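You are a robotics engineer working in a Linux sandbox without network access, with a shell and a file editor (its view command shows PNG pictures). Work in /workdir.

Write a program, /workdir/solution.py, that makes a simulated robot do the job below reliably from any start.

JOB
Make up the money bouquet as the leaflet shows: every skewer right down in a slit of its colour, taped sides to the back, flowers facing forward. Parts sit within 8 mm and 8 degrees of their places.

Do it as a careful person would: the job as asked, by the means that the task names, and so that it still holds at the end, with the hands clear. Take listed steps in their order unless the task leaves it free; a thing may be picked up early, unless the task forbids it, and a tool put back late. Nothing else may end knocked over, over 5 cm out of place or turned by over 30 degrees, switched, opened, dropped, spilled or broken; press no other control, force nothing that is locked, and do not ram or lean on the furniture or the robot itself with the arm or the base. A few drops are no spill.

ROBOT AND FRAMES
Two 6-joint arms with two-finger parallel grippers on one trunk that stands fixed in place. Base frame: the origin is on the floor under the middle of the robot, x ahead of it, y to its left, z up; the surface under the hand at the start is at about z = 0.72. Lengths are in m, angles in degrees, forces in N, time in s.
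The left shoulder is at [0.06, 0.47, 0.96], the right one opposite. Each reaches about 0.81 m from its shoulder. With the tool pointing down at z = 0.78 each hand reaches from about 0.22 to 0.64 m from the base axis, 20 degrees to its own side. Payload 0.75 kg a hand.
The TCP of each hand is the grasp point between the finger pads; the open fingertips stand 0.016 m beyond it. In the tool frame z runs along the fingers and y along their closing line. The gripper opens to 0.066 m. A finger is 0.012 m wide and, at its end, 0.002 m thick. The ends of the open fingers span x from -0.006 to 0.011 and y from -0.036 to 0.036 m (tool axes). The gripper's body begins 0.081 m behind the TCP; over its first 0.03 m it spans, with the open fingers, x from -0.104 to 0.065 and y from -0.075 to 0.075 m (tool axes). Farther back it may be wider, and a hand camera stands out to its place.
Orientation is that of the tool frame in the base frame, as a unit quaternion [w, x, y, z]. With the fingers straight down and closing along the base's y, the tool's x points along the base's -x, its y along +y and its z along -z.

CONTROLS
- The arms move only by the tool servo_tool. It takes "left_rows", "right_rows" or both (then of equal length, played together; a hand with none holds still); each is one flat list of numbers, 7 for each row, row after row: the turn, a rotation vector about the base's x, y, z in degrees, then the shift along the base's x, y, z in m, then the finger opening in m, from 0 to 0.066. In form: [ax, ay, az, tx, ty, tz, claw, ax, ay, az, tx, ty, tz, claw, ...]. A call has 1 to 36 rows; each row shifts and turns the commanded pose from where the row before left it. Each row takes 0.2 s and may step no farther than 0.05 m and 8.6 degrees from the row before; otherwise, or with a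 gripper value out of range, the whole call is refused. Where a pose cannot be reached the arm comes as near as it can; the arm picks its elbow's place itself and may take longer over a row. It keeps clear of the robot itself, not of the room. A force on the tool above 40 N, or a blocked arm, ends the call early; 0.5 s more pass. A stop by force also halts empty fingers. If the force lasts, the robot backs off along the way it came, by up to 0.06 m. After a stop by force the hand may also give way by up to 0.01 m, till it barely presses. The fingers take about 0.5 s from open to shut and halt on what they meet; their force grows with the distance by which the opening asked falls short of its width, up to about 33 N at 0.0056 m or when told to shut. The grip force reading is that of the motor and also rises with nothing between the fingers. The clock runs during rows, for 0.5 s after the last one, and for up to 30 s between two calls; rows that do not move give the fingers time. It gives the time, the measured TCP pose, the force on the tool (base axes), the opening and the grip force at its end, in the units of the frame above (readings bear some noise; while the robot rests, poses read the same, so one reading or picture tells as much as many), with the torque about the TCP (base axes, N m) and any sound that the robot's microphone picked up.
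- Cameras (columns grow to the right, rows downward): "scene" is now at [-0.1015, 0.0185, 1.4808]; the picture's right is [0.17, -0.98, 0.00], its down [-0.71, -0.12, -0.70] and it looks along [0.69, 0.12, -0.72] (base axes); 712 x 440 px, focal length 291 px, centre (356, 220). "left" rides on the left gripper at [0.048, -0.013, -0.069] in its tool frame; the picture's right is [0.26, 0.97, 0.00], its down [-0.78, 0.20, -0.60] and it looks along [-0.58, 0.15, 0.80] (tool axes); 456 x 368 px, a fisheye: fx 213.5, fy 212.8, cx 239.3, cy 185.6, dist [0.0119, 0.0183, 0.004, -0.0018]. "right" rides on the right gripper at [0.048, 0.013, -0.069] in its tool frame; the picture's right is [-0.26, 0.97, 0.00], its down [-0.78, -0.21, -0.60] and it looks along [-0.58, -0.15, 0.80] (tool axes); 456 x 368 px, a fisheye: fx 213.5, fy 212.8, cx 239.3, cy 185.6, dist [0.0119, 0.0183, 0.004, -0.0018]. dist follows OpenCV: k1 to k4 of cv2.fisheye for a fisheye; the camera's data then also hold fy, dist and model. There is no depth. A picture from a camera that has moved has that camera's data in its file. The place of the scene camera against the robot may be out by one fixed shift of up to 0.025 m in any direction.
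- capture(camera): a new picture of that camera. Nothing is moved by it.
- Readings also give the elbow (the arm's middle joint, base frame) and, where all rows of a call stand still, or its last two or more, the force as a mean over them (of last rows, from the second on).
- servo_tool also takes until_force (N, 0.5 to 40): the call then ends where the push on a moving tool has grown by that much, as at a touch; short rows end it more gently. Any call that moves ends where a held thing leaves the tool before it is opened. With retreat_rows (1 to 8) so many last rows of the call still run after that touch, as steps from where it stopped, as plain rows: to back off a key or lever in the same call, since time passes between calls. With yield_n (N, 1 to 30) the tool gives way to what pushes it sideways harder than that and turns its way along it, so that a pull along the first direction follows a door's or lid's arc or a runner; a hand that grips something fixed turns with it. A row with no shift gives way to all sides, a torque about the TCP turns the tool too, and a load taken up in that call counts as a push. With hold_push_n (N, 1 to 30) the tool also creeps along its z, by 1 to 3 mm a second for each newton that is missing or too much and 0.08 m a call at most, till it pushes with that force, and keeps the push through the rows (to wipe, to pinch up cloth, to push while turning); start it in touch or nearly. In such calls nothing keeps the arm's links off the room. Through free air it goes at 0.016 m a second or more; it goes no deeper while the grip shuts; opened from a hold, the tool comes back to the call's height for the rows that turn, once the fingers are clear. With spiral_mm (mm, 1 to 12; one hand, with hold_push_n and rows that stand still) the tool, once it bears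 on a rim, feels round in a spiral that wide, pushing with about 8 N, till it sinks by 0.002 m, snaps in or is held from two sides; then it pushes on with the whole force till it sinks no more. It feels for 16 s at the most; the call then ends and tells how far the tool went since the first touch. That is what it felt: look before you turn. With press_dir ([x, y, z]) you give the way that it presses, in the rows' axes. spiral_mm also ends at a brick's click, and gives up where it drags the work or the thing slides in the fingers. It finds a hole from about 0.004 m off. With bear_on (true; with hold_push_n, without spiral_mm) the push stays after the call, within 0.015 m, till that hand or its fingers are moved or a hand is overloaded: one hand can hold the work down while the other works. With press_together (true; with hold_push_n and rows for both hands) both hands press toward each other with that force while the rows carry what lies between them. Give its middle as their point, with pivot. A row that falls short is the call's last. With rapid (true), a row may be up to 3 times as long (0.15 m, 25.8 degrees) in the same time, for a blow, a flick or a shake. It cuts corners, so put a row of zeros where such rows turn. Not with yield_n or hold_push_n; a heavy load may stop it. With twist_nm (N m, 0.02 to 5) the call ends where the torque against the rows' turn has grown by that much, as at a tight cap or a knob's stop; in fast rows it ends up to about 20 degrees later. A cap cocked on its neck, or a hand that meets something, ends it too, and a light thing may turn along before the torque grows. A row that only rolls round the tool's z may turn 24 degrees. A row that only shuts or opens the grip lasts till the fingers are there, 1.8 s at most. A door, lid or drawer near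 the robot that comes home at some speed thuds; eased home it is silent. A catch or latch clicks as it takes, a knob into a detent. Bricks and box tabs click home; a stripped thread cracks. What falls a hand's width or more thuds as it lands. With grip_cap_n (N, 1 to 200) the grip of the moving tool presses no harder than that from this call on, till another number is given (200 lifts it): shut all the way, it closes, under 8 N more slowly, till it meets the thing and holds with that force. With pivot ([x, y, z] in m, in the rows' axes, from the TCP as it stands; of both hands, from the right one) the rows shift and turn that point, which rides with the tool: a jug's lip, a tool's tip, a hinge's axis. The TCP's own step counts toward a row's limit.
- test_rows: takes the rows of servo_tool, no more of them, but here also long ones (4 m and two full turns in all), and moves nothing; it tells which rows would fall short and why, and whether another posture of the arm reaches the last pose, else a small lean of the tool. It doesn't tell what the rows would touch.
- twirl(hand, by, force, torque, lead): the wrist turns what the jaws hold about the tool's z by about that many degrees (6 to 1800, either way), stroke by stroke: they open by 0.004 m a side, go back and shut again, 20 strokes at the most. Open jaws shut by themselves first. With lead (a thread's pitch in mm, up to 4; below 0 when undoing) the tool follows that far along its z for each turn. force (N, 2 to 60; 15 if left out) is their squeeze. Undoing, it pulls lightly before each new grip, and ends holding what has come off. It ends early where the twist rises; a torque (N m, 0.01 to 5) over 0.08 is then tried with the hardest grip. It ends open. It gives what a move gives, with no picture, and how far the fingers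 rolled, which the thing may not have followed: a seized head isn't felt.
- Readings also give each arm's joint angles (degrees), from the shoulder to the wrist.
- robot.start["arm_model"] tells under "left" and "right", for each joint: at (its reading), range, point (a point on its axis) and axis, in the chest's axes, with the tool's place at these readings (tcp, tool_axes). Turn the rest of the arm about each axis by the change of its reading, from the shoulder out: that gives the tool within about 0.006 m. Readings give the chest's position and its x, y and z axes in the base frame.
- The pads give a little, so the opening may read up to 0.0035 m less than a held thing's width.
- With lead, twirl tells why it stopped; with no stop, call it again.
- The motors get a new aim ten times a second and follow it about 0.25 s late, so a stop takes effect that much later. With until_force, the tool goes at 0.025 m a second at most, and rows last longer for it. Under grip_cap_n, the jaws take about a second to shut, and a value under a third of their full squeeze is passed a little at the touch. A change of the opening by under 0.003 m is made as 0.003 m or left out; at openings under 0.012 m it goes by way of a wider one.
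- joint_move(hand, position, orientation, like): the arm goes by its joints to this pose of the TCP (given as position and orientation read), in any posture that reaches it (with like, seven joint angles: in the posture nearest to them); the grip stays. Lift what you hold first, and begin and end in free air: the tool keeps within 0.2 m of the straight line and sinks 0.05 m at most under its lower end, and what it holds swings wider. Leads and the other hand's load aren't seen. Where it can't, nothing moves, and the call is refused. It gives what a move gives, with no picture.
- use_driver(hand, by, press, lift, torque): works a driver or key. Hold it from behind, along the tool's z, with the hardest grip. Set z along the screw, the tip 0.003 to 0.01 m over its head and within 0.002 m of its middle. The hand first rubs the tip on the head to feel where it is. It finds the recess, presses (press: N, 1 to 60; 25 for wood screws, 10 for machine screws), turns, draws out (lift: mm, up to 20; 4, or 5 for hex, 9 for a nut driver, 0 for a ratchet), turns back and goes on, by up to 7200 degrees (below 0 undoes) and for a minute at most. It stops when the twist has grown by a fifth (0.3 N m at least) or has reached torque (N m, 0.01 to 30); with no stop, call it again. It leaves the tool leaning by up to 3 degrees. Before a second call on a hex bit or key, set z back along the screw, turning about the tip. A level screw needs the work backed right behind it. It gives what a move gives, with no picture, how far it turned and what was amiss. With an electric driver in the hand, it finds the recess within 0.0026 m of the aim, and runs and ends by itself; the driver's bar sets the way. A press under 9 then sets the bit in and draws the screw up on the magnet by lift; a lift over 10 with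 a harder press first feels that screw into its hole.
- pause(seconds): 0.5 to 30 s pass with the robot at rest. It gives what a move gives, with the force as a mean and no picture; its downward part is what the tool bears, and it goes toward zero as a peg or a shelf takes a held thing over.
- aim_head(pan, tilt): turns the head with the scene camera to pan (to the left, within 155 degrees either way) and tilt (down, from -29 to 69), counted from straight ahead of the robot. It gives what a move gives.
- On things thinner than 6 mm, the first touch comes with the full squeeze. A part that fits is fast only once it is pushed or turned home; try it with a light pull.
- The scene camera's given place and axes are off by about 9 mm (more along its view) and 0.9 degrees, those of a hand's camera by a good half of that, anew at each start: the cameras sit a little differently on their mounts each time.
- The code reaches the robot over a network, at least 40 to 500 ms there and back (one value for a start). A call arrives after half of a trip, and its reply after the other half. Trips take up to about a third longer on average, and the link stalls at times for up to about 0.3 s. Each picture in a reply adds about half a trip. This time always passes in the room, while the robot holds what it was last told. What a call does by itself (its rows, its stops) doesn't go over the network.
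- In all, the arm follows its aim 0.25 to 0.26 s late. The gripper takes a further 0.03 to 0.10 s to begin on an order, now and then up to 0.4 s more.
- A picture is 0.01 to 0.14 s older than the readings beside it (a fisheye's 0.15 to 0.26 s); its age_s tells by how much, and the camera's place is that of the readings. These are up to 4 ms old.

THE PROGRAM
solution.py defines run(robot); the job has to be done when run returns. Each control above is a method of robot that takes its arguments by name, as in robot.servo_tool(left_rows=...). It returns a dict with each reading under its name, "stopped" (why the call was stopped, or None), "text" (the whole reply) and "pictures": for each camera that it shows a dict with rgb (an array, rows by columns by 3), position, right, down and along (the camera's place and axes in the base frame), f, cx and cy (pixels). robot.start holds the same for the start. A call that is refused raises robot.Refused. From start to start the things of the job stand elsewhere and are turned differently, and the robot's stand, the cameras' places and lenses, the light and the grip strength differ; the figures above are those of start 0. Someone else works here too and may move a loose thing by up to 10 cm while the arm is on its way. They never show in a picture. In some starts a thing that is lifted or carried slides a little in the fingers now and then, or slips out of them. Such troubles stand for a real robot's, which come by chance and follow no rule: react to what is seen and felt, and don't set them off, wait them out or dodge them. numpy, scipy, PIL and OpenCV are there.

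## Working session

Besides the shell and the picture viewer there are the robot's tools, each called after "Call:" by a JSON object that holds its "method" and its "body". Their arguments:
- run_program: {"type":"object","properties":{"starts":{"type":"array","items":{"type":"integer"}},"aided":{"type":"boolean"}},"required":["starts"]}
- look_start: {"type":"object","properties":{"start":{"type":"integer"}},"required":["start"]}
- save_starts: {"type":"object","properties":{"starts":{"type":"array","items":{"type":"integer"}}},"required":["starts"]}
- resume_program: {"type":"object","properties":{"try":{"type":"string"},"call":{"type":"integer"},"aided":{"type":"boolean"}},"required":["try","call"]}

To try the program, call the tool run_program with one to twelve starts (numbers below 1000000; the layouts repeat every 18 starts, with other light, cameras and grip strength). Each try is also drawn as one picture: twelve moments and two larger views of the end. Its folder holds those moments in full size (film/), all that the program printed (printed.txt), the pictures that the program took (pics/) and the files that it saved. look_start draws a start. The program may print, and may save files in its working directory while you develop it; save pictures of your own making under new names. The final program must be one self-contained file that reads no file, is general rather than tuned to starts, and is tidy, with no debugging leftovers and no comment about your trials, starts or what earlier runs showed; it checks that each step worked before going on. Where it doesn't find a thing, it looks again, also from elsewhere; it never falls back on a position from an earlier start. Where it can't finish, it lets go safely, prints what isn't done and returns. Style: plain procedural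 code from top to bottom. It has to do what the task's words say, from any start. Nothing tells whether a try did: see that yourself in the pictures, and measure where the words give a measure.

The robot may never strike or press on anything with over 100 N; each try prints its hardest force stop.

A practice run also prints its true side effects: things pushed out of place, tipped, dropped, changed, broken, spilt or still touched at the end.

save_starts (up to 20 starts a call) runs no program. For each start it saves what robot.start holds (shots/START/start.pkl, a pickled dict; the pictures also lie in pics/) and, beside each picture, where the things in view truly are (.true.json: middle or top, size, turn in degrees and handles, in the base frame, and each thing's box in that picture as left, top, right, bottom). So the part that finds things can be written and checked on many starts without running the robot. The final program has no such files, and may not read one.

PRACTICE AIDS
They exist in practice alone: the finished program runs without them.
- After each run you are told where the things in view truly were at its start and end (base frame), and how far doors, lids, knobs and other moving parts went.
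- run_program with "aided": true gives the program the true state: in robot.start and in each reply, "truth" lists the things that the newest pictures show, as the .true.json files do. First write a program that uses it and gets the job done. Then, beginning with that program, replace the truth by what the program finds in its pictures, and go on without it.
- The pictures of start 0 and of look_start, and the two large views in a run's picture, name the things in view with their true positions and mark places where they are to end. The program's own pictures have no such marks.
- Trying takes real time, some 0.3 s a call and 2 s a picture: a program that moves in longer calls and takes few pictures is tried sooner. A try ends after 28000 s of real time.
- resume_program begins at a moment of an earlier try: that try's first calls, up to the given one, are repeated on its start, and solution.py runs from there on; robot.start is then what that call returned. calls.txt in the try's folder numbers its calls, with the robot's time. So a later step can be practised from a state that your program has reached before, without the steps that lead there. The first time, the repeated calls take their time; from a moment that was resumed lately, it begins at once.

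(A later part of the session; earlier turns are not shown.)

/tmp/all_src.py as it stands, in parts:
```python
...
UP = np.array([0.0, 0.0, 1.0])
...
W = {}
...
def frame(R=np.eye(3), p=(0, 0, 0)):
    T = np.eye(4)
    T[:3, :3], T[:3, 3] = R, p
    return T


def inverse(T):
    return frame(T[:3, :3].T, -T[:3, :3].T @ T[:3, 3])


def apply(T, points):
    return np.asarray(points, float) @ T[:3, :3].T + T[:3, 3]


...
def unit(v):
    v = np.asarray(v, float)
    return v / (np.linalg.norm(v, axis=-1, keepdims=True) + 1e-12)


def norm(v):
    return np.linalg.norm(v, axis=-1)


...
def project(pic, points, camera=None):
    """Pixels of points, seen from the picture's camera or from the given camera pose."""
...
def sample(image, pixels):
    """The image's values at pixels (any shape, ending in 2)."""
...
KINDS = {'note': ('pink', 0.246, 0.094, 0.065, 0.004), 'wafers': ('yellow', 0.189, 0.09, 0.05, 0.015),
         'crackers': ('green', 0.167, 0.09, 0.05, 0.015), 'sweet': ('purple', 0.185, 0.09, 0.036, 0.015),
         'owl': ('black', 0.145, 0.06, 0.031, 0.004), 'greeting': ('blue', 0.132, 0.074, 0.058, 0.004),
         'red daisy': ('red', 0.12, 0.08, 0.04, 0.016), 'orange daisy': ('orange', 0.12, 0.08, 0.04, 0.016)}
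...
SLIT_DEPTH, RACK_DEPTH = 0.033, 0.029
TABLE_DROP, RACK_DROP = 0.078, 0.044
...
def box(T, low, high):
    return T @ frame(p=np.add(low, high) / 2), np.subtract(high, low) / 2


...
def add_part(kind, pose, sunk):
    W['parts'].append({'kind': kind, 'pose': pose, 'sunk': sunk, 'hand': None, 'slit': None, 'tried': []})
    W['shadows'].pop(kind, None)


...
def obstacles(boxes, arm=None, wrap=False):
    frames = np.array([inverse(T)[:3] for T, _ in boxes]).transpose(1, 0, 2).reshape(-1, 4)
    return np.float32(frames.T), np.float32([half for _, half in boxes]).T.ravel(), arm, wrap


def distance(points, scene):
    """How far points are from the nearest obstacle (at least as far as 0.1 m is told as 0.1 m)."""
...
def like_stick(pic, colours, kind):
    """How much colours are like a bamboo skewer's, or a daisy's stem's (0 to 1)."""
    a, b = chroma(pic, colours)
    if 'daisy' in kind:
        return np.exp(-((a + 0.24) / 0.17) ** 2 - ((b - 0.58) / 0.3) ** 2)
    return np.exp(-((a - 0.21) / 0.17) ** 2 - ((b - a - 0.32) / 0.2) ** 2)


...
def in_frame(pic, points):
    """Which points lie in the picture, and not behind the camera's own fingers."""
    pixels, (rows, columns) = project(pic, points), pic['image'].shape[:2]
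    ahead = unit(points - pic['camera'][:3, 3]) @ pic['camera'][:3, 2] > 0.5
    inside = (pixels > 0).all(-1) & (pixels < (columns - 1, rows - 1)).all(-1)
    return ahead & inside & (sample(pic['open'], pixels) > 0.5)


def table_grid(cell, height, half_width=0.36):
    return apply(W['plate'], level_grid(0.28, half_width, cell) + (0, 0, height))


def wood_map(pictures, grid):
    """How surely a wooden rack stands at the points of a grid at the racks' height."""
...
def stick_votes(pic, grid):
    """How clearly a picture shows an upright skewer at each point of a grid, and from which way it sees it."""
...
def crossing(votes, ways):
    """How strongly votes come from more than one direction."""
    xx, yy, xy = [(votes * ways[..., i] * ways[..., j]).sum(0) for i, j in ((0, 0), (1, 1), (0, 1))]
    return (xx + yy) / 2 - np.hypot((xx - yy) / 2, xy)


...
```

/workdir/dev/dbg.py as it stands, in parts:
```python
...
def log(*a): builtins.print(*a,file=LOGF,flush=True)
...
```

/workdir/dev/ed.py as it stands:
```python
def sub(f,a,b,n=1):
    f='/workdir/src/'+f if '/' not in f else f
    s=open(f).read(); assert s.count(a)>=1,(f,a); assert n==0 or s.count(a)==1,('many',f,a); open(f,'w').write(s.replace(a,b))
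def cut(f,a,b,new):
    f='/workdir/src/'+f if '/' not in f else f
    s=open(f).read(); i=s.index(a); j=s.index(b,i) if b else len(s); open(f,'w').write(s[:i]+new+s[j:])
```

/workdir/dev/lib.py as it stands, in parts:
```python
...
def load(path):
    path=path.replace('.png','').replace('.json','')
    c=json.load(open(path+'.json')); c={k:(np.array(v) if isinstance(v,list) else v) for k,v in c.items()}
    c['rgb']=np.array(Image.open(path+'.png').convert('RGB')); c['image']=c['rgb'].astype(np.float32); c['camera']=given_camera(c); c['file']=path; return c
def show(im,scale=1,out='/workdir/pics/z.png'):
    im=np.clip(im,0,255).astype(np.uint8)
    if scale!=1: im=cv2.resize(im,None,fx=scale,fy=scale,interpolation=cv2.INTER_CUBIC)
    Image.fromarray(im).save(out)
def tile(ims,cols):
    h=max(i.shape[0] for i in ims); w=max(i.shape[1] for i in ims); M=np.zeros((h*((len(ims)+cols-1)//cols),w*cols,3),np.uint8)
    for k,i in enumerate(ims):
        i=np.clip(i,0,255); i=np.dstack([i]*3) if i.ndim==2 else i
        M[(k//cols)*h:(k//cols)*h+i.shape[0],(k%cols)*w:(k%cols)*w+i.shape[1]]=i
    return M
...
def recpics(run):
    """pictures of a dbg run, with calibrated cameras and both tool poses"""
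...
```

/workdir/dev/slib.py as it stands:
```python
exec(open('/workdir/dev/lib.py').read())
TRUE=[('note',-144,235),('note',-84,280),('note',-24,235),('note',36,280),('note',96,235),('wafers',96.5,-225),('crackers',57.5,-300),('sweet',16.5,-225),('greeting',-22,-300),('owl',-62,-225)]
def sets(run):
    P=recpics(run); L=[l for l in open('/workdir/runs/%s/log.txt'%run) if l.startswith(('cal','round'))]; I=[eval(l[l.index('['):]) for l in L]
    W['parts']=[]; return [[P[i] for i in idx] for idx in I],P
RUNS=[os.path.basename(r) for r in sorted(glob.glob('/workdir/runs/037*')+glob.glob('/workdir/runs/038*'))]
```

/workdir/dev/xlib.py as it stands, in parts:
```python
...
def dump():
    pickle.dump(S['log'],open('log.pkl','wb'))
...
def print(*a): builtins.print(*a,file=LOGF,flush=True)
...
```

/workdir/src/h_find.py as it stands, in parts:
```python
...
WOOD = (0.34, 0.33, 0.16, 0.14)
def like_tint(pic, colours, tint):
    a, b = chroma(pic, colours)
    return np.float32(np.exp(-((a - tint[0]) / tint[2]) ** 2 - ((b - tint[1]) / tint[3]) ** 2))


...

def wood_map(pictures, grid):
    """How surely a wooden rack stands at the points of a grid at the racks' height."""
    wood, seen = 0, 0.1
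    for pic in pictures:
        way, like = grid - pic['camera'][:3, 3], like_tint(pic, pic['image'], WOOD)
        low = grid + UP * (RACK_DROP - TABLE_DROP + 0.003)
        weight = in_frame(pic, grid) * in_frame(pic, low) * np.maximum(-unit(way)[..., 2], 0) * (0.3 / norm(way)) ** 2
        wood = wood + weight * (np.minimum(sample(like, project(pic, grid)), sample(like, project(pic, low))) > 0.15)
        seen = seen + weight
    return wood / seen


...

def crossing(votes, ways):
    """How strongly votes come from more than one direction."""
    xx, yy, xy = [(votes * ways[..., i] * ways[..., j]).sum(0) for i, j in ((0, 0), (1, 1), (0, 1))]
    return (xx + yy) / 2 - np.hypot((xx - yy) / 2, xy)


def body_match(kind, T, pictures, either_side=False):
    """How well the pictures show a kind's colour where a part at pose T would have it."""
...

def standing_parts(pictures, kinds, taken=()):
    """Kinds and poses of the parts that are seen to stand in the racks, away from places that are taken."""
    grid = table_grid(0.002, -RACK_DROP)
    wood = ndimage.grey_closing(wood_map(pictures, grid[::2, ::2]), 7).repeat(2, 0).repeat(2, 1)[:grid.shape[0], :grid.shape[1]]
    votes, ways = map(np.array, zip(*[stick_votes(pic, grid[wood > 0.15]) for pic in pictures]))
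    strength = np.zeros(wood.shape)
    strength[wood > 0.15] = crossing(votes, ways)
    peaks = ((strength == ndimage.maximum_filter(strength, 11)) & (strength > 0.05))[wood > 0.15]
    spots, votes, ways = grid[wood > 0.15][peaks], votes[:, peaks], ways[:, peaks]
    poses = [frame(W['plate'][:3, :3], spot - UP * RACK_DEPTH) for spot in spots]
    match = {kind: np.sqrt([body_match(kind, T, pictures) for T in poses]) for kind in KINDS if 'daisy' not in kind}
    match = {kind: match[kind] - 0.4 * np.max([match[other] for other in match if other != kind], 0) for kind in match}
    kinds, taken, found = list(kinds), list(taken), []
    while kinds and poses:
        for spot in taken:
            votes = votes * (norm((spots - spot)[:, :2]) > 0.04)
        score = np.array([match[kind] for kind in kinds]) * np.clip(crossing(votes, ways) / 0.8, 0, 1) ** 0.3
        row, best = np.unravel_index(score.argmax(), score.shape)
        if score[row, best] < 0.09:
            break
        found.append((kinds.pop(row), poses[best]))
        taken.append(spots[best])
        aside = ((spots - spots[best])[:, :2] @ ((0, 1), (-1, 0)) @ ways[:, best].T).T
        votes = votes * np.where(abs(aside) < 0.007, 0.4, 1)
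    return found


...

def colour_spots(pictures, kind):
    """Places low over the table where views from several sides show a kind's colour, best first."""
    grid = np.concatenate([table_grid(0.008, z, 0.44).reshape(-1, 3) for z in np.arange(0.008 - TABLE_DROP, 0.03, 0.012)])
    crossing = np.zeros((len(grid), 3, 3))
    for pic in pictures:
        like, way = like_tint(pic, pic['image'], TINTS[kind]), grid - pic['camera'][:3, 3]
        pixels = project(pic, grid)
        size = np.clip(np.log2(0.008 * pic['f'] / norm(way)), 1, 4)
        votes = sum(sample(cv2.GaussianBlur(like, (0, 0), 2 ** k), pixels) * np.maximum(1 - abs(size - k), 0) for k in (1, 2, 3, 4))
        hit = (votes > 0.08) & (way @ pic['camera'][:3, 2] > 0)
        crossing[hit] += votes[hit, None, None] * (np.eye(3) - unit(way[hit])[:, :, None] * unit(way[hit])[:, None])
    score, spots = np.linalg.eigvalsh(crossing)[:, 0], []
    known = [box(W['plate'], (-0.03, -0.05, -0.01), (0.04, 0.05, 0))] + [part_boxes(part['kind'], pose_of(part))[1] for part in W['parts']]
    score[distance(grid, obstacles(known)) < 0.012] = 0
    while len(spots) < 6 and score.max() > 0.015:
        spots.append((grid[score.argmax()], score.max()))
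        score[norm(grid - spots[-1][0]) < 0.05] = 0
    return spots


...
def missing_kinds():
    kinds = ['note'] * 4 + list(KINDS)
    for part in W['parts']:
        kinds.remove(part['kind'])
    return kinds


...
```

View /workdir/pics/z.png

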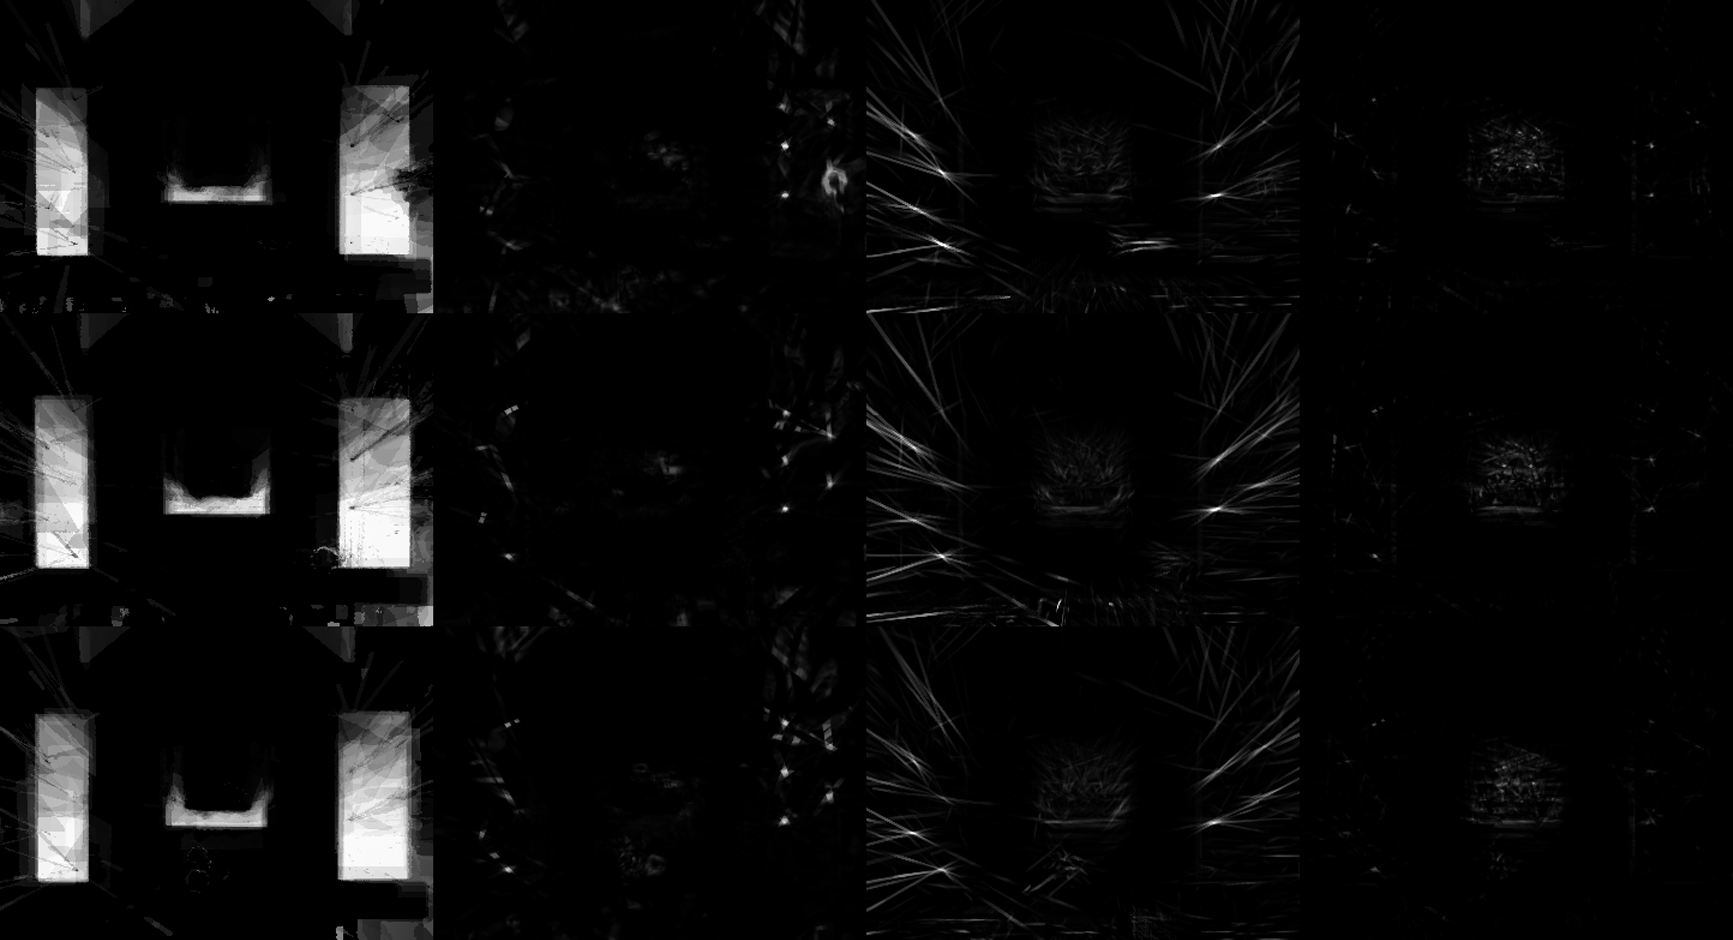

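```bash
cd /workdir && cat > dev/s3.py <<'EOF'
exec(open('/workdir/dev/slib.py').read())
def find_racks(pictures):
    grid = table_grid(0.004, -RACK_DROP)
    wood = ndimage.binary_opening(ndimage.grey_closing(wood_map(pictures, grid), 5) > 0.3, np.ones((12, 12)))
    boxes = []
    labels,count=ndimage.label(wood)
    for label in range(count):
        rows,columns=[np.flatnonzero(share > 0.4 * share.max()) for share in ((labels == label + 1).sum(1), (labels == label + 1).sum(0))]
        ends = apply(inverse(W['plate']), grid[rows[[-1, 0]], columns[[-1, 0]]])[:, :2]
        boxes.append(box(W['plate'], (*ends[0] - 0.004, -0.1), (*ends[1] + 0.004, -RACK_DROP)))
    return boxes
def raw(pic,grid,mix):
    eye=pic['camera'][:3,3]; way=grid-eye; far=norm(way); across=unit(np.cross(UP,way))*np.maximum(0.0055,3*far/pic['f'])[...,None]
    out=[]
    L=cv2.GaussianBlur(np.log(pic['image']+15),(0,0),0.8)
    line=grid+UP*np.linspace(0.005,0.029,7)[:,None,None,None]
    mid,a,b=[sample(L,project(pic,line+k*across)) for k in (0,1,-1)]
    return [np.float16(np.minimum((a-mid)@m,(b-mid)@m)) for m in mix],in_frame(pic,line[3]),np.float32(way)
MIX=[(-0.5,0,1),(-1,0,1),(0,0,1),(0,-0.7,1)]
for run in RUNS:
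    S,P=sets(run); 
    for r in (1,2,3):
        R=find_racks(S[0]+S[r]); print(run,r,*[np.round(np.r_[apply(inverse(W['plate']),T[:3,3])-h,apply(inverse(W['plate']),T[:3,3])+h][[0,1,3,4]]*1000).astype(int) for T,h in R])
EOF
OPENBLAS_NUM_THREADS=1 python3 dev/s3.py
```

```text
037_start31 1 [-168 -324   76 -204] [-168  212   80  304]
037_start31 2 [-168  212   92  304] [-168 -324   64 -204]
037_start31 3 [-168  212   72  304] [-164 -324   64 -204]
037_start34 1 [-168  212  112  304] [-168 -328  104 -200]
037_start34 2 [-164  212  116  304] [-168 -328  112 -200] [-284 -364 -224 -264]
037_start34 3 [-168 -328  112 -200] [-168  212  112  304] [-284 -364 -224 -272]
037_start42 1 [-164 -328  108 -200] [-168  212  108  304]
037_start42 2 [-168  212  108  308] [-164 -328   96 -200]
037_start42 3 [-164 -328   96 -200] [-168  212  108  304]
037_start43 1 [-164 -324  112 -200] [-164  212  112  304]
037_start43 2 [-164 -324  112 -200] [-164  212  104  304] [-284 -364 -224 -280]
037_start43 3 [-164 -328  116 -200] [-164  212  104  304]
037_start44 1 [-164  212  100  308] [-172 -328  100 -200]
037_start44 2 [-172 -328  100 -200] [-164  212   72  304]
037_start44 3 [-168 -328  100 -200] [-164  216   72  304]
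037_start45 1 [-168 -324  116 -204] [-164  212   72  304]
037_start45 2 [-168 -324  116 -204] [-164  212   72  304]
037_start45 3 [-168 -324  116 -204] [-164  212   88  304]
037_start46 1 [-164 -328  120 -200] [-164  212  112  304]
037_start46 2 [-164 -328  120 -200] [-164  212  116  304]
037_start46 3 [-168 -328  120 -200] [-164  212  108  304]
037_start47 1 [-164  212  120  308] [-164 -324  116 -200] [-284 -364 -224 -304]
037_start47 2 [-164 -324  120 -200] [-164  212  116  308] [-284 -364 -216 -284]
037_start47 3 [-164 -324  120 -200] [-164  212  116  308] [-284 -364 -228 -276]
037_start48 1 [-164 -324  120 -204] [-168  212   60  304]
037_start48 2 [-164 -328  100 -200] [-168  212   64  304]
037_start48 3 [-164 -328  120 -200] [-168  212   88  304]
037_start49 1 [-164 -324  120 -200] [-168  212   88  304]
037_start49 2 [-164 -324  120 -200] [-168  212  112  304] [-284 -364 -224 -264]
037_start49 3 [-164 -324  120 -200] [-168  212   64  304]
037_start50 1 [-164 -324   84 -196] [-168  212  108  308]
037_start50 2 [-164 -324   84 -196] [-168  212  108  304]
037_start50 3 [-164 -324  112 -196] [-172  212  108  304]
037_start51 1 [-168  208  112  304] [-168 -328  112 -200]
037_start51 2 [-168  212  116  304] [-168 -328  112 -200]
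037_start51 3 [-168  212  112  304] [-164 -324  108 -200]
```

```bash
cd /workdir && cat > dev/s3.py <<'EOF'
exec(open('/workdir/dev/slib.py').read())
def rack_points(pictures):
    grid = table_grid(0.002, -RACK_DROP)
    wood = ndimage.binary_opening(ndimage.grey_closing(wood_map(pictures, grid[::2,::2]), 5) > 0.15, np.ones((30, 12)))
    return grid[wood.repeat(2, 0).repeat(2, 1)[:grid.shape[0], :grid.shape[1]]]
def raw(pic,grid,mix):
    eye=pic['camera'][:3,3]; way=grid-eye; far=norm(way); across=unit(np.cross(UP,way))*np.maximum(0.0055,3*far/pic['f'])[...,None]
    L=cv2.GaussianBlur(np.log(pic['image']+15),(0,0),0.8)
    line=grid+UP*np.linspace(0.005,0.029,7)[:,None,None]; out=[]
    for sh in (-0.3,0,0.3):
        mid,a,b=[sample(L,project(pic,line+(k+sh)*across)) for k in (0,1,-1)]
        out.append([np.float16(np.minimum((a-mid)@m,(b-mid)@m)) for m in mix])
    return np.array(out),in_frame(pic,line[3]),np.float32(way),np.float16(stick_votes(pic,grid)[0])
MIX=[(-0.5,0,1),(-1,0,1),(0,0,1),(0,-0.7,1)]
os.makedirs('/tmp/sv',exist_ok=True)
for run in RUNS:
    S,P=sets(run); 
    grid=rack_points(S[0]+S[1]); flat=apply(inverse(W['plate']),grid)[:,:2]*1000
    print(run,len(grid),[(flat[flat[:,1]*s>0].min(0).round(),flat[flat[:,1]*s>0].max(0).round()) for s in (1,-1)],flush=True)
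    pickle.dump((flat,[[raw(p,grid,MIX) for p in s] for s in S]),open('/tmp/sv/'+run,'wb'))
EOF
time OPENBLAS_NUM_THREADS=1 python3 dev/s3.py; du -sh /tmp/sv
```

```text
037_start31 14260 [(array([-166.,  214.]), array([108., 300.])), (array([-166., -326.]), array([ 116., -204.]))]
037_start34 16532 [(array([-166.,  206.]), array([116., 304.])), (array([-170., -360.]), array([ 116., -204.]))]
037_start42 15820 [(array([-166.,  214.]), array([112., 312.])), (array([-166., -338.]), array([ 116., -204.]))]
037_start43 14848 [(array([-162.,  214.]), array([116., 304.])), (array([-166., -326.]), array([ 116., -200.]))]
037_start44 15088 [(array([-162.,  214.]), array([112., 304.])), (array([-174., -330.]), array([ 112., -204.]))]
037_start45 14412 [(array([-162.,  214.]), array([116., 304.])), (array([-170., -322.]), array([ 112., -208.]))]
037_start46 15256 [(array([-162.,  214.]), array([120., 304.])), (array([-166., -326.]), array([ 120., -200.]))]
037_start47 15072 [(array([-162.,  214.]), array([116., 304.])), (array([-166., -322.]), array([ 116., -200.]))]
037_start48 15472 [(array([-170.,  214.]), array([112., 300.])), (array([-166., -350.]), array([ 116., -204.]))]
037_start49 14540 [(array([-166.,  210.]), array([112., 304.])), (array([-162., -322.]), array([ 116., -204.]))]
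037_start50 15164 [(array([-166.,  214.]), array([116., 304.])), (array([-162., -326.]), array([ 116., -200.]))]
037_start51 15808 [(array([-166.,  210.]), array([112., 308.])), (array([-174., -338.]), array([ 116., -204.]))]
1.6G	/tmp/sv
real	0m36.575s
user	0m35.767s
sys	0m3.943s
```

```bash
cd /workdir && cat > dev/s4.py <<'EOF'
exec(open('/workdir/dev/slib.py').read())
TP=np.array([t[1:] for t in TRUE])
def greedy(flat,votes,ways,n=11,away=0.3,cr=1.0):
    votes=votes.copy(); out=[]
    for _ in range(n):
        s=crossing(votes,ways)**cr*votes.sum(0)**(1-cr) if cr<1 else crossing(votes,ways); s=np.nan_to_num(s); b=s.argmax(); out.append((flat[b],s[b]))
        aside=((flat-flat[b])@((0,1),(-1,0))@ways[:,b].T).T
        votes=votes*np.where((abs(aside)<6)&(flat[:,1]*flat[b,1]>0),away,1)*(norm(flat-flat[b])>40)
    return out
res={}
for run in RUNS:
    flat,D=pickle.load(open('/tmp/sv/'+run,'rb'))
    for name,m,sc,pw,dil in [('old',0,0,0,0)]+[('m%d s%.2f p%d d%d'%a,)+a for a in ((0,.15,2,1),(0,.15,2,0),(0,.1,2,1),(0,.1,3,1),(0,.07,4,1),(1,.07,3,1),(1,.05,3,1),(2,.15,3,1),(3,.07,3,1))]:
        V=[]
        for s in D:
            v=[]
            for R,inf,way,old in s:
                if name=='old': v.append(np.float32(old)); continue
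                x=np.clip(np.float32(R[:,m] if dil else R[1:2,m])/sc,0,1).mean(1); x=(x*(np.array([.9,1,.9])[:,None] if dil else 1)).max(0)
                v.append(x**pw*inf*norm(way[:,:2])/norm(way))
            V.append((np.array(v),np.array([unit(d[2][:,:2]) for d in s],np.float32)))
        for r in (1,2,3):
          for cr in (1,0.5):
            g=greedy(flat,np.vstack([V[0][0],V[r][0]]),np.vstack([V[0][1],V[r][1]]),16,cr=cr)
            d=[norm(TP-p) for p,_ in g]; ok=[x.min()<9 for x in d]
            true=[s for (p,s),o in zip(g,ok) if o]; false=[s for (p,s),o in zip(g,ok) if not o]
            res.setdefault((name,cr),[]).append((sum(ok[:10]),sum(ok),min(true)/max(false) if len(true)==10 else 0))
for k,v in res.items():
    v=np.array(v); print(k,'missed top10',int((10-v[:,0]).sum()),'top16',int((10-v[:,1]).sum()),'ratio',np.percentile(v[:,2],[10,50]))
EOF
time OPENBLAS_NUM_THREADS=1 python3 dev/s4.py 2>/dev/null
```

```text
('old', 1) missed top10 45 top16 28 ratio [0. 0.]
('old', 0.5) missed top10 27 top16 19 ratio [0.   1.06]
('m0 s0.15 p2 d1', 1) missed top10 80 top16 54 ratio [0. 0.]
('m0 s0.15 p2 d1', 0.5) missed top10 43 top16 31 ratio [0. 0.]
('m0 s0.15 p2 d0', 1) missed top10 69 top16 51 ratio [0. 0.]
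('m0 s0.15 p2 d0', 0.5) missed top10 37 top16 25 ratio [0. 0.]
('m0 s0.10 p2 d1', 1) missed top10 69 top16 50 ratio [0. 0.]
('m0 s0.10 p2 d1', 0.5) missed top10 39 top16 31 ratio [0. 0.]
('m0 s0.10 p3 d1', 1) missed top10 73 top16 52 ratio [0. 0.]
('m0 s0.10 p3 d1', 0.5) missed top10 45 top16 31 ratio [0. 0.]
('m0 s0.07 p4 d1', 1) missed top10 73 top16 56 ratio [0. 0.]
('m0 s0.07 p4 d1', 0.5) missed top10 45 top16 34 ratio [0. 0.]
('m1 s0.07 p3 d1', 1) missed top10 106 top16 92 ratio [0. 0.]
('m1 s0.07 p3 d1', 0.5) missed top10 81 top16 70 ratio [0. 0.]
('m1 s0.05 p3 d1', 1) missed top10 112 top16 98 ratio [0. 0.]
('m1 s0.05 p3 d1', 0.5) missed top10 78 top16 69 ratio [0. 0.]
('m2 s0.15 p3 d1', 1) missed top10 91 top16 68 ratio [0. 0.]
('m2 s0.15 p3 d1', 0.5) missed top10 55 top16 35 ratio [0. 0.]
('m3 s0.07 p3 d1', 1) missed top10 51 top16 34 ratio [0. 0.]
('m3 s0.07 p3 d1', 0.5) missed top10 33 top16 23 ratio [0.   0.67]
real	1m6.625s
user	1m4.594s
sys	0m1.791s
```

```bash
cd /workdir && cat > dev/s5.py <<'EOF'
exec(open('/workdir/dev/slib.py').read())
TP=np.array([t[1:] for t in TRUE]); A=[]; E=[]
for run in RUNS:
    flat,D=pickle.load(open('/tmp/sv/'+run,'rb'))
    near=[norm(flat-t)<5 for t in TP]
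    for r in (1,2,3):
        if len(D[r])!=10: continue
        rows=[]
        for R,inf,way,old in D[r]:
            rows.append([[np.float32(old)[n].max() for n in near]]+[[(np.clip(np.float32(R[1,m])/sc,0,1).mean(0)*inf)[n].max() for n in near] for m,sc in ((0,.1),(3,.07))])
        A.append(rows); E.append([np.r_[flat[0],-44]-d[2][0]*1000 for d in D[r]])
A=np.array(A); E=np.array(E); print(A.shape,[t[0][:4] for t in TRUE])
for v in range(10):
    sl=slice(5,10) if v<5 else slice(0,5)
    print(v,E[:,v].mean(0).round(),*[A[:,v,k,sl].mean(0) for k in range(3)])
EOF
time OPENBLAS_NUM_THREADS=1 python3 dev/s5.py 2>/dev/null
```

```text
(34, 10, 3, 10) ['note', 'note', 'note', 'note', 'note', 'wafe', 'crac', 'swee', 'gree', 'owl']
0 [-202.  -26.   88.] [0.83 0.93 0.91 0.26 0.86] [0.85 1.   1.   0.68 0.91] [0.86 1.   1.   0.62 0.95]
1 [-116.  -44.  153.] [0.04 0.19 0.76 0.65 0.53] [0.06 0.49 1.   0.77 0.8 ] [0.07 0.47 1.   0.79 0.8 ]
2 [-251. -119.  166.] [0.86 0.21 0.79 0.82 0.7 ] [0.97 0.46 0.89 0.57 0.84] [1.   0.46 0.96 0.79 0.91]
3 [-222. -327.  298.] [0.7  0.56 0.61 0.51 0.48] [0.74 0.39 0.87 0.35 0.81] [0.91 0.6  0.97 0.54 0.86]
4 [ -20. -463.  283.] [0.54 0.49 0.42 0.42 0.35] [0.77 0.93 1.   0.94 0.99] [0.85 0.99 1.   0.92 0.99]
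5 [-207.   29.   95.] [0.75 0.83 0.9  0.74 0.86] [0.87 0.96 0.72 0.99 0.96] [0.91 0.97 0.93 0.98 0.96]
6 [-131.   46.  156.] [0.62 0.55 0.75 0.61 0.24] [0.9  1.   0.95 0.91 0.33] [0.9  1.   1.   0.83 0.34]
7 [-248.  120.  171.] [0.6  0.07 0.77 0.38 0.79] [0.98 0.47 0.66 0.77 0.96] [1.   0.17 0.89 0.77 0.95]
8 [-218.  330.  298.] [0.34 0.4  0.   0.   0.14] [1.   0.9  0.28 0.12 0.2 ] [1.   0.99 0.12 0.09 0.19]
9 [-19. 460. 283.] [0.53 0.48 0.19 0.42 0.59] [0.97 0.98 1.   1.   0.97] [0.97 0.99 1.   1.   0.97]
real	0m2.619s
user	0m2.222s
sys	0m0.346s
```

```bash
cd /workdir && python3 - <<'EOF'
import sys; sys.path.insert(0,'dev')
from ed import *
sub('dev/s4.py',"((0,.15,2,1),(0,.15,2,0),(0,.1,2,1),(0,.1,3,1),(0,.07,4,1),(1,.07,3,1),(1,.05,3,1),(2,.15,3,1),(3,.07,3,1))","((0,.1,2,1),(3,.07,3,1),(3,.07,3,0),(3,.1,2,1),(3,.07,2,1),(3,.05,3,1))")
sub('dev/s4.py',"for cr in (1,0.5):","for cr,cw in ((0.5,0),(0.5,0.2),(0.25,0),(0.25,0.2),(0,0)):")
sub('dev/s4.py',"np.vstack([V[0][0],V[r][0]])","np.vstack([V[0][0]*cw,V[r][0]])")
sub('dev/s4.py',"(name,cr)","(name,cr,cw)")
EOF
time OPENBLAS_NUM_THREADS=1 python3 dev/s4.py 2>/dev/null
```

```text
('old', 0.5, 0) missed top10 17 top16 8 ratio [0.   1.31]
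('old', 0.5, 0.2) missed top10 17 top16 8 ratio [0.   1.57]
('old', 0.25, 0) missed top10 12 top16 7 ratio [0.   1.66]
('old', 0.25, 0.2) missed top10 10 top16 6 ratio [0.   1.92]
('old', 0, 0) missed top10 20 top16 15 ratio [0.   1.19]
('m0 s0.10 p2 d1', 0.5, 0) missed top10 37 top16 24 ratio [0.   0.56]
('m0 s0.10 p2 d1', 0.5, 0.2) missed top10 33 top16 22 ratio [0.   0.63]
('m0 s0.10 p2 d1', 0.25, 0) missed top10 29 top16 22 ratio [0.  0.8]
('m0 s0.10 p2 d1', 0.25, 0.2) missed top10 28 top16 21 ratio [0.   0.81]
('m0 s0.10 p2 d1', 0, 0) missed top10 37 top16 31 ratio [0. 0.]
('m3 s0.07 p3 d1', 0.5, 0) missed top10 20 top16 12 ratio [0.   1.09]
('m3 s0.07 p3 d1', 0.5, 0.2) missed top10 22 top16 15 ratio [0.   1.09]
('m3 s0.07 p3 d1', 0.25, 0) missed top10 14 top16 11 ratio [0.   1.45]
('m3 s0.07 p3 d1', 0.25, 0.2) missed top10 15 top16 12 ratio [0.   1.32]
('m3 s0.07 p3 d1', 0, 0) missed top10 26 top16 24 ratio [0. 0.]
('m3 s0.07 p3 d0', 0.5, 0) missed top10 22 top16 13 ratio [0.   0.99]
('m3 s0.07 p3 d0', 0.5, 0.2) missed top10 21 top16 13 ratio [0.   1.02]
('m3 s0.07 p3 d0', 0.25, 0) missed top10 14 top16 10 ratio [0.   1.29]
('m3 s0.07 p3 d0', 0.25, 0.2) missed top10 15 top16 10 ratio [0.   1.35]
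('m3 s0.07 p3 d0', 0, 0) missed top10 25 top16 22 ratio [0.   0.95]
('m3 s0.10 p2 d1', 0.5, 0) missed top10 22 top16 13 ratio [0.   1.03]
('m3 s0.10 p2 d1', 0.5, 0.2) missed top10 22 top16 14 ratio [0.   1.08]
('m3 s0.10 p2 d1', 0.25, 0) missed top10 17 top16 12 ratio [0.   1.37]
('m3 s0.10 p2 d1', 0.25, 0.2) missed top10 16 top16 11 ratio [0.   1.38]
('m3 s0.10 p2 d1', 0, 0) missed top10 26 top16 23 ratio [0. 0.]
('m3 s0.07 p2 d1', 0.5, 0) missed top10 19 top16 15 ratio [0.   1.19]
('m3 s0.07 p2 d1', 0.5, 0.2) missed top10 20 top16 16 ratio [0.   1.18]
('m3 s0.07 p2 d1', 0.25, 0) missed top10 16 top16 13 ratio [0.   1.33]
('m3 s0.07 p2 d1', 0.25, 0.2) missed top10 16 top16 14 ratio [0.  1.3]
('m3 s0.07 p2 d1', 0, 0) missed top10 25 top16 23 ratio [0.   0.47]
('m3 s0.05 p3 d1', 0.5, 0) missed top10 21 top16 14 ratio [0.   1.22]
('m3 s0.05 p3 d1', 0.5, 0.2) missed top10 20 top16 14 ratio [0.   1.13]
('m3 s0.05 p3 d1', 0.25, 0) missed top10 19 top16 14 ratio [0.   1.26]
('m3 s0.05 p3 d1', 0.25, 0.2) missed top10 15 top16 13 ratio [0.   1.39]
('m3 s0.05 p3 d1', 0, 0) missed top10 23 top16 21 ratio [0.   1.29]
real	1m52.420s
user	1m49.884s
sys	0m1.957s
```

```bash
cd /workdir && cat > dev/s4.py <<'EOF'
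exec(open('/workdir/dev/slib.py').read())
TP=np.array([t[1:] for t in TRUE])
def greedy(flat,votes,ways,n=11,away=0.3,cr=1.0):
    votes=votes.copy(); out=[]
    for _ in range(n):
        s=np.maximum(crossing(votes,ways),0)**cr*votes.sum(0)**(1-cr); b=s.argmax(); out.append((flat[b],s[b]))
        aside=((flat-flat[b])@((0,1),(-1,0))@ways[:,b].T).T
        votes=votes*np.where((abs(aside)<6)&(flat[:,1]*flat[b,1]>0),away,1)*(norm(flat-flat[b])>40)
    return out
res={}
def new(d,m=3,sc=.07,dil=1):
    x=np.clip(np.float32(d[0][:,m])/sc,0,1).mean(1); return (x*np.array([.9*dil,1,.9*dil])[:,None]).max(0)*d[1]
F={'old':lambda d:np.float32(d[3]),'new':lambda d:new(d)**3,'sum':lambda d:new(d)**3+np.float32(d[3]),'prod':lambda d:new(d)**2*np.float32(d[3])**0.5,'p2':lambda d:new(d)**2*(0.3+np.float32(d[3])**0.5)}
for run in RUNS:
    flat,D=pickle.load(open('/tmp/sv/'+run,'rb'))
    for name,f in F.items():
        V=[(np.array([f(d) for d in s]),np.array([unit(d[2][:,:2]) for d in s],np.float32)) for s in D[1:]]
        for rs in ((0,),(1,),(2,),(0,1),(1,2)):
            g=greedy(flat,np.vstack([V[r][0] for r in rs]),np.vstack([V[r][1] for r in rs]),13,cr=0.25)
            d=np.array([norm(TP-p) for p,_ in g]); ok=d.min(1)<9
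            true=[s for (p,s),o in zip(g,ok) if o]; false=[s for (p,s),o in zip(g,ok) if not o]
            res.setdefault((name,len(rs)),[]).append((sum(ok[:10]),sum(ok),min(true)/max(false) if len(true)==10 else 0))
            if name=='p2' and sum(ok[:10])<10: print(run,rs,'missed',[TRUE[i] for i in range(10) if d[:10,i].min()>9],'false',[(p,round(float(s),2)) for (p,s),o in zip(g[:10],ok) if not o])
for k,v in res.items():
    v=np.array(v); print(k,'missed top10',int((10-v[:,0]).sum()),'top16',int((10-v[:,1]).sum()),'ratio',np.percentile(v[:,2],[0,10,50]))
EOF
time OPENBLAS_NUM_THREADS=1 python3 dev/s4.py 2>/dev/null
```

```text
037_start31 (0,) missed [('greeting', -22, -300)] false [(array([ -58., -304.]), 1.31)]
037_start31 (1,) missed [('greeting', -22, -300)] false [(array([ -24., -312.]), 1.1)]
037_start31 (0, 1) missed [('greeting', -22, -300)] false [(array([ -54., -302.]), 2.2)]
037_start45 (2,) missed [('note', 96, 235)] false [(array([114., 244.]), 1.06)]
037_start46 (2,) missed [('wafers', 96.5, -225)] false [(array([ 108., -222.]), 1.92)]
037_start49 (1,) missed [('greeting', -22, -300)] false [(array([ -52., -318.]), 0.96)]
037_start50 (2,) missed [('note', 96, 235)] false [(array([ 82., 234.]), 1.0)]
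('old', 1) missed top10 12 top16 8 ratio [0.   0.   1.66]
('old', 2) missed top10 5 top16 2 ratio [0.   0.81 2.36]
('new', 1) missed top10 12 top16 8 ratio [0.   0.   1.49]
('new', 2) missed top10 4 top16 4 ratio [0.   0.   1.81]
('sum', 1) missed top10 4 top16 4 ratio [0.   0.55 2.51]
('sum', 2) missed top10 2 top16 2 ratio [0.   1.4  3.72]
('prod', 1) missed top10 6 top16 6 ratio [0.   0.   4.14]
('prod', 2) missed top10 1 top16 1 ratio [0.   3.18 5.64]
('p2', 1) missed top10 6 top16 6 ratio [0.   0.   2.86]
('p2', 2) missed top10 1 top16 1 ratio [0.   2.14 3.94]
real	0m13.847s
user	0m12.943s
sys	0m0.689s
```

```bash
cd /workdir && rm -rf /tmp/sv && python3 - <<'EOF'
import sys; sys.path.insert(0,'dev')
from ed import *
cut('src/h_find.py','def wood_map(','def crossing(','''def find_racks(pictures):
    """Boxes for the wooden racks: the places where the pictures show wood both at a rack's top and under it."""
    grid, wood, seen = table_grid(0.004, -RACK_DROP), 0, 0.1
    for pic in pictures:
        way, like = grid - pic['camera'][:3, 3], like_tint(pic, pic['image'], WOOD)
        low = grid + UP * (RACK_DROP - TABLE_DROP + 0.003)
        weight = in_frame(pic, grid) * in_frame(pic, low) * np.maximum(-unit(way)[..., 2], 0) * (0.3 / norm(way)) ** 2
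        wood = wood + weight * (np.minimum(sample(like, project(pic, grid)), sample(like, project(pic, low))) > 0.15)
        seen = seen + weight
    labels, count = ndimage.label(ndimage.binary_opening(ndimage.grey_closing(wood / seen, 5) > 0.2, np.ones((30, 12))))
    boxes = []
    for label in range(1, count + 1):
        own = wood / seen * (labels == label)
        rows, columns = np.flatnonzero(own.any(1)), np.flatnonzero(own.sum(0) > 0.45 * own.sum(0).max())
        low, high = apply(inverse(W['plate']), grid[rows[[-1, 0]], columns[[-1, 0]]])[:, :2]
        boxes.append(box(W['plate'], (*low - 0.004, -0.1), (*high + 0.004, -RACK_DROP)))
    return boxes


def stick_votes(pic, spots):
    """How clearly a picture shows an upright skewer at each of some spots, from which way, and whether it could."""
    way = spots - pic['camera'][:3, 3]
    line = spots + UP * np.linspace(0.005, 0.029, 7)[:, None, None]
    across = unit(np.cross(UP, way)) * np.maximum(0.0055, 3 * norm(way) / pic['f'])[:, None]
    warmth = cv2.GaussianBlur(np.log(pic['image'] + 15) @ np.float32([0, 0.7, -1]), (0, 0), 0.8)
    middle, left, right = [sample(warmth, project(pic, line + side * across)) for side in (0, 1, -1)]
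    like = np.float32(like_stick(pic, pic['image'], 'note'))
    stripes = sample(cv2.GaussianBlur(like, (0, 0), 1.2) - cv2.GaussianBlur(like, (0, 0), 5), project(pic, line))
    votes = np.clip((middle - np.maximum(left, right)) / 0.07, 0, 1).mean(0) ** 2 * np.clip(stripes / 0.12, 0.25, 1).mean(0)
    seen = in_frame(pic, line[3]) & (norm(way) < 0.5)
    return votes * seen, unit(way[:, :2]), seen


''')
EOF
cat > dev/s6.py <<'EOF'
exec(open('/workdir/dev/slib.py').read())
TP=np.array([t[1:] for t in TRUE]); K=[k for k in KINDS if 'daisy' not in k]; M=[]
for run in RUNS:
    S,P=sets(run); pics=S[1]+S[2]
    R=find_racks(pics); print(run,*[np.round(np.r_[apply(inverse(W['plate']),T[:3,3])-h,apply(inverse(W['plate']),T[:3,3])+h][[0,1,3,4]]*1000).astype(int) for T,h in R])
    M.append([[body_match(k,W['plate']@frame(p=(x/1000,y/1000,-0.073)),pics) for k in K] for _,x,y in TRUE])
M=np.sqrt(M); print(K)
for i,t in enumerate(TRUE): j=K.index(t[0]); print(t,'own min %.2f med %.2f'%(M[:,i,j].min(),np.median(M[:,i,j])),'others max',M[:,i].max(0))
EOF
time OPENBLAS_NUM_THREADS=1 python3 dev/s6.py
```

```text
037_start31 [-164 -308  120 -204] [-168  212  116  304]
037_start34 [-168  212  120  304] [-168 -324  120 -204]
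037_start42 [-164 -324  124 -200] [-168  212  116  300]
037_start43 [-164  212  120  304] [-164 -324  120 -200]
037_start44 [-164  212  120  304] [-172 -320  116 -200]
037_start45 [-164  212  120  304] [-168 -264  116 -204]
037_start46 [-164  212  124  304] [-164 -328  124 -200]
037_start47 [-168  212  120  304] [-168 -324  120 -204]
037_start48 [-164 -324  120 -200] [-168  212  116  304]
037_start49 [-164 -308  120 -200] [-168  212  116  300]
037_start50 [-164 -324  120 -200] [-168  212  116  304]
037_start51 [-168  212  120  300] [-168 -324  120 -200]
['note', 'wafers', 'crackers', 'sweet', 'owl', 'greeting']
('note', -144, 235) own min 0.61 med 0.69 others max [0.73 0.08 0.22 0.11 0.01 0.  ]
('note', -84, 280) own min 0.61 med 0.70 others max [0.76 0.09 0.23 0.11 0.02 0.  ]
('note', -24, 235) own min 0.62 med 0.72 others max [0.76 0.08 0.23 0.08 0.01 0.  ]
('note', 36, 280) own min 0.64 med 0.74 others max [0.8  0.1  0.15 0.11 0.01 0.  ]
('note', 96, 235) own min 0.61 med 0.67 others max [0.73 0.09 0.25 0.08 0.02 0.02]
('wafers', 96.5, -225) own min 0.39 med 0.44 others max [0.17 0.48 0.31 0.06 0.02 0.02]
('crackers', 57.5, -300) own min 0.49 med 0.59 others max [0.35 0.15 0.65 0.19 0.04 0.  ]
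('sweet', 16.5, -225) own min 0.35 med 0.58 others max [0.43 0.12 0.16 0.64 0.04 0.  ]
('greeting', -22, -300) own min 0.40 med 0.54 others max [0.34 0.1  0.15 0.02 0.23 0.62]
('owl', -62, -225) own min 0.18 med 0.40 others max [0.41 0.13 0.32 0.03 0.48 0.19]
real	0m8.456s
user	0m7.954s
sys	0m0.323s
```

```bash
cd /workdir && python3 - <<'EOF'
import sys; sys.path.insert(0,'dev')
from ed import *
cut('src/h_find.py','    labels, count = ndimage.label(','def stick_votes(','''    wood = ndimage.grey_closing(wood / seen, 9)
    labels, count = ndimage.label(ndimage.binary_opening(wood > 0.2, np.ones((12, 12))))
    boxes = []
    for own in (wood * (labels == label + 1) for label in range(count)):
        rows, columns = [np.flatnonzero(own.sum(axis) > share * own.sum(axis).max()) for axis, share in ((1, 0.2), (0, 0.4))]
        low, high = apply(inverse(W['plate']), grid[rows[[-1, 0]], columns[[-1, 0]]])[:, :2]
        if high[0] - low[0] > 0.18:
            boxes.append(box(W['plate'], (*low - 0.004, -0.1), (*high + 0.004, -RACK_DROP)))
    return boxes


''')
cut('src/h_find.py','def standing_parts(','def colour_spots(','''def standing_parts(pictures, racks):
    """Kinds and poses of the missing parts that are seen to stand in these racks."""
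    def strength():
        return np.maximum(crossing(votes, ways), 0) ** 0.25 * votes.sum(0) ** 0.75 / (seen.sum(0) + 1)

    grid = table_grid(0.002, -RACK_DROP)
    inside = distance(grid, obstacles(racks)) < 0.001
    votes, ways, seen = map(np.array, zip(*[stick_votes(pic, grid[inside]) for pic in pictures]))
    peaks = np.zeros(inside.shape)
    peaks[inside] = strength()
    peaks = ((peaks == ndimage.maximum_filter(peaks, 7)) & (peaks > 0.03))[inside]
    spots, votes, ways, seen = grid[inside][peaks], votes[:, peaks], ways[:, peaks], seen[:, peaks]
    poses = [frame(W['plate'][:3, :3], spot - UP * RACK_DEPTH) for spot in spots]
    kinds = [kind for kind in missing_kinds() if 'daisy' not in kind]
    match = {kind: np.sqrt([body_match(kind, T, pictures) for T in poses]) for kind in set(kinds)}
    taken, found = [part['pose'][:3, 3] for part in W['parts'] if part['sunk']], []
    while kinds and poses:
        while taken:
            # A skewer that has been found accounts for all that is seen in line with it.
            apart = (spots - taken.pop())[:, :2]
            in_line = (abs(apart[:, 0] * ways[..., 1] - apart[:, 1] * ways[..., 0]) < 0.006) & (norm(apart) < 0.25)
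            votes = votes * np.where(in_line, 0.3, 1) * (norm(apart) > 0.04)
        score = np.array([match[kind] for kind in kinds]) * np.sqrt(strength()) * (strength() > LEAST)
        row, best = np.unravel_index(score.argmax(), score.shape)
        if score[row, best] < 0.05:
            break
        found.append((kinds.pop(row), poses[best], strength()[best], score[row, best]))
        taken.append(spots[best])
    return found


''')
EOF
cat > dev/s6.py <<'EOF'
exec(open('/workdir/dev/slib.py').read())
TP=np.array([t[1:] for t in TRUE]); K=[k for k in KINDS if 'daisy' not in k]; M=[]; LEAST=0
for run in RUNS:
  S,P=sets(run)
  for rs in ((1,2),(3,)):
    pics=sum((S[r] for r in rs),[]); W['parts']=[]
    R=find_racks(pics); o=[run[-2:],*[np.round(np.r_[apply(inverse(W['plate']),T[:3,3])-h,apply(inverse(W['plate']),T[:3,3])+h][[0,1,3,4]]*1000).astype(int) for T,h in sorted(R,key=lambda b:b[0][1,3])]]
    F=standing_parts(pics,R)
    err=[min(norm(apply(inverse(W['plate']),T[:3,3])[:2]*1000-t[1:]) for t in TRUE if t[0]==k) for k,T,_,_ in F]
    for k,T,_,_ in F: add_part(k,T,0.029)
    mk=missing_kinds; missing_kinds=lambda:K; X=standing_parts(pics,R); missing_kinds=mk
    print(*o,len(F),'err %.0f'%max(err),'weak %.2f %.2f'%(min(f[2] for f in F),min(f[3] for f in F)),'false %.2f %.2f'%(max([f[2] for f in X]+[0]),max([f[3] for f in X]+[0])))
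EOF
time OPENBLAS_NUM_THREADS=1 python3 dev/s6.py
```

```text
31 [-164 -324  120 -204] [-168  212  116  304] 10 err 4 weak 0.09 0.18 false 0.03 0.10
31 [-164 -324  120 -204] [-168  212  116  304] 10 err 4 weak 0.08 0.17 false 0.03 0.08
34 [-168 -324  120 -200] [-168  212  120  304] 10 err 4 weak 0.26 0.10 false 0.04 0.13
34 [-168 -324  124 -200] [-168  212  116  304] 10 err 4 weak 0.17 0.11 false 0.05 0.07
42 [-164 -324  120 -200] [-168  212  116  304] 10 err 6 weak 0.22 0.22 false 0.03 0.06
42 [-164 -328  120 -200] [-168  212  116  300] 10 err 6 weak 0.20 0.20 false 0.06 0.09
43 [-164 -324  120 -200] [-164  212  120  304] 10 err 4 weak 0.19 0.23 false 0.05 0.08
43 [-164 -324  120 -200] [-164  212  120  304] 10 err 4 weak 0.20 0.25 false 0.04 0.10
44 [-172 -324  116 -200] [-164  212  120  304] 10 err 6 weak 0.26 0.27 false 0.03 0.08
44 [-168 -324  120 -200] [-164  212  120  304] 10 err 6 weak 0.20 0.20 false 0.01 0.07
45 [-168 -324  116 -204] [-164  212  120  304] 10 err 6 weak 0.28 0.25 false 0.05 0.12
45 [-168 -324  116 -204] [-164  212  120  304] 10 err 20 weak 0.16 0.23 false 0.02 0.08
46 [-164 -328  124 -200] [-164  212  124  304] 10 err 6 weak 0.27 0.15 false 0.02 0.07
46 [-168 -328  124 -200] [-164  212  124  304] 10 err 8 weak 0.19 0.16 false 0.04 0.06
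47 [-168 -324  120 -200] [-168  212  120  304] 10 err 3 weak 0.27 0.22 false 0.03 0.09
47 [-168 -324  120 -200] [-168  212  120  304] 10 err 4 weak 0.25 0.23 false 0.04 0.09
48 [-164 -324  120 -200] [-168  212  116  304] 10 err 4 weak 0.19 0.16 false 0.03 0.10
48 [-168 -324  120 -200] [-168  208  116  304] 10 err 4 weak 0.25 0.14 false 0.06 0.07
49 [-164 -324  120 -200] [-168  212  116  300] 10 err 4 weak 0.08 0.12 false 0.03 0.09
49 [-164 -324  120 -204] [-168  212  120  304] 10 err 4 weak 0.17 0.12 false 0.04 0.11
50 [-164 -324  120 -200] [-168  212  116  304] 10 err 6 weak 0.21 0.23 false 0.04 0.07
50 [-164 -324  120 -200] [-172  212  116  304] 10 err 10 weak 0.17 0.24 false 0.06 0.12
51 [-168 -328  120 -200] [-168  212  120  300] 10 err 4 weak 0.31 0.22 false 0.04 0.10
51 [-168 -324  120 -200] [-168  212  120  300] 10 err 4 weak 0.14 0.21 false 0.02 0.07
real	0m40.666s
user	0m40.070s
sys	0m1.406s
```

```bash
cd /workdir && cat > dev/s1.py <<'EOF'
exec(open('/workdir/dev/lib.py').read())
show(tile([recpics(r)[-1]['rgb'][60:300,130:600] for r in sys.argv[1:]],2),2)
EOF
OPENBLAS_NUM_THREADS=1 python3 dev/s1.py 037_start31 037_start43 037_start50 037_start46
```

```text
(no output)
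```

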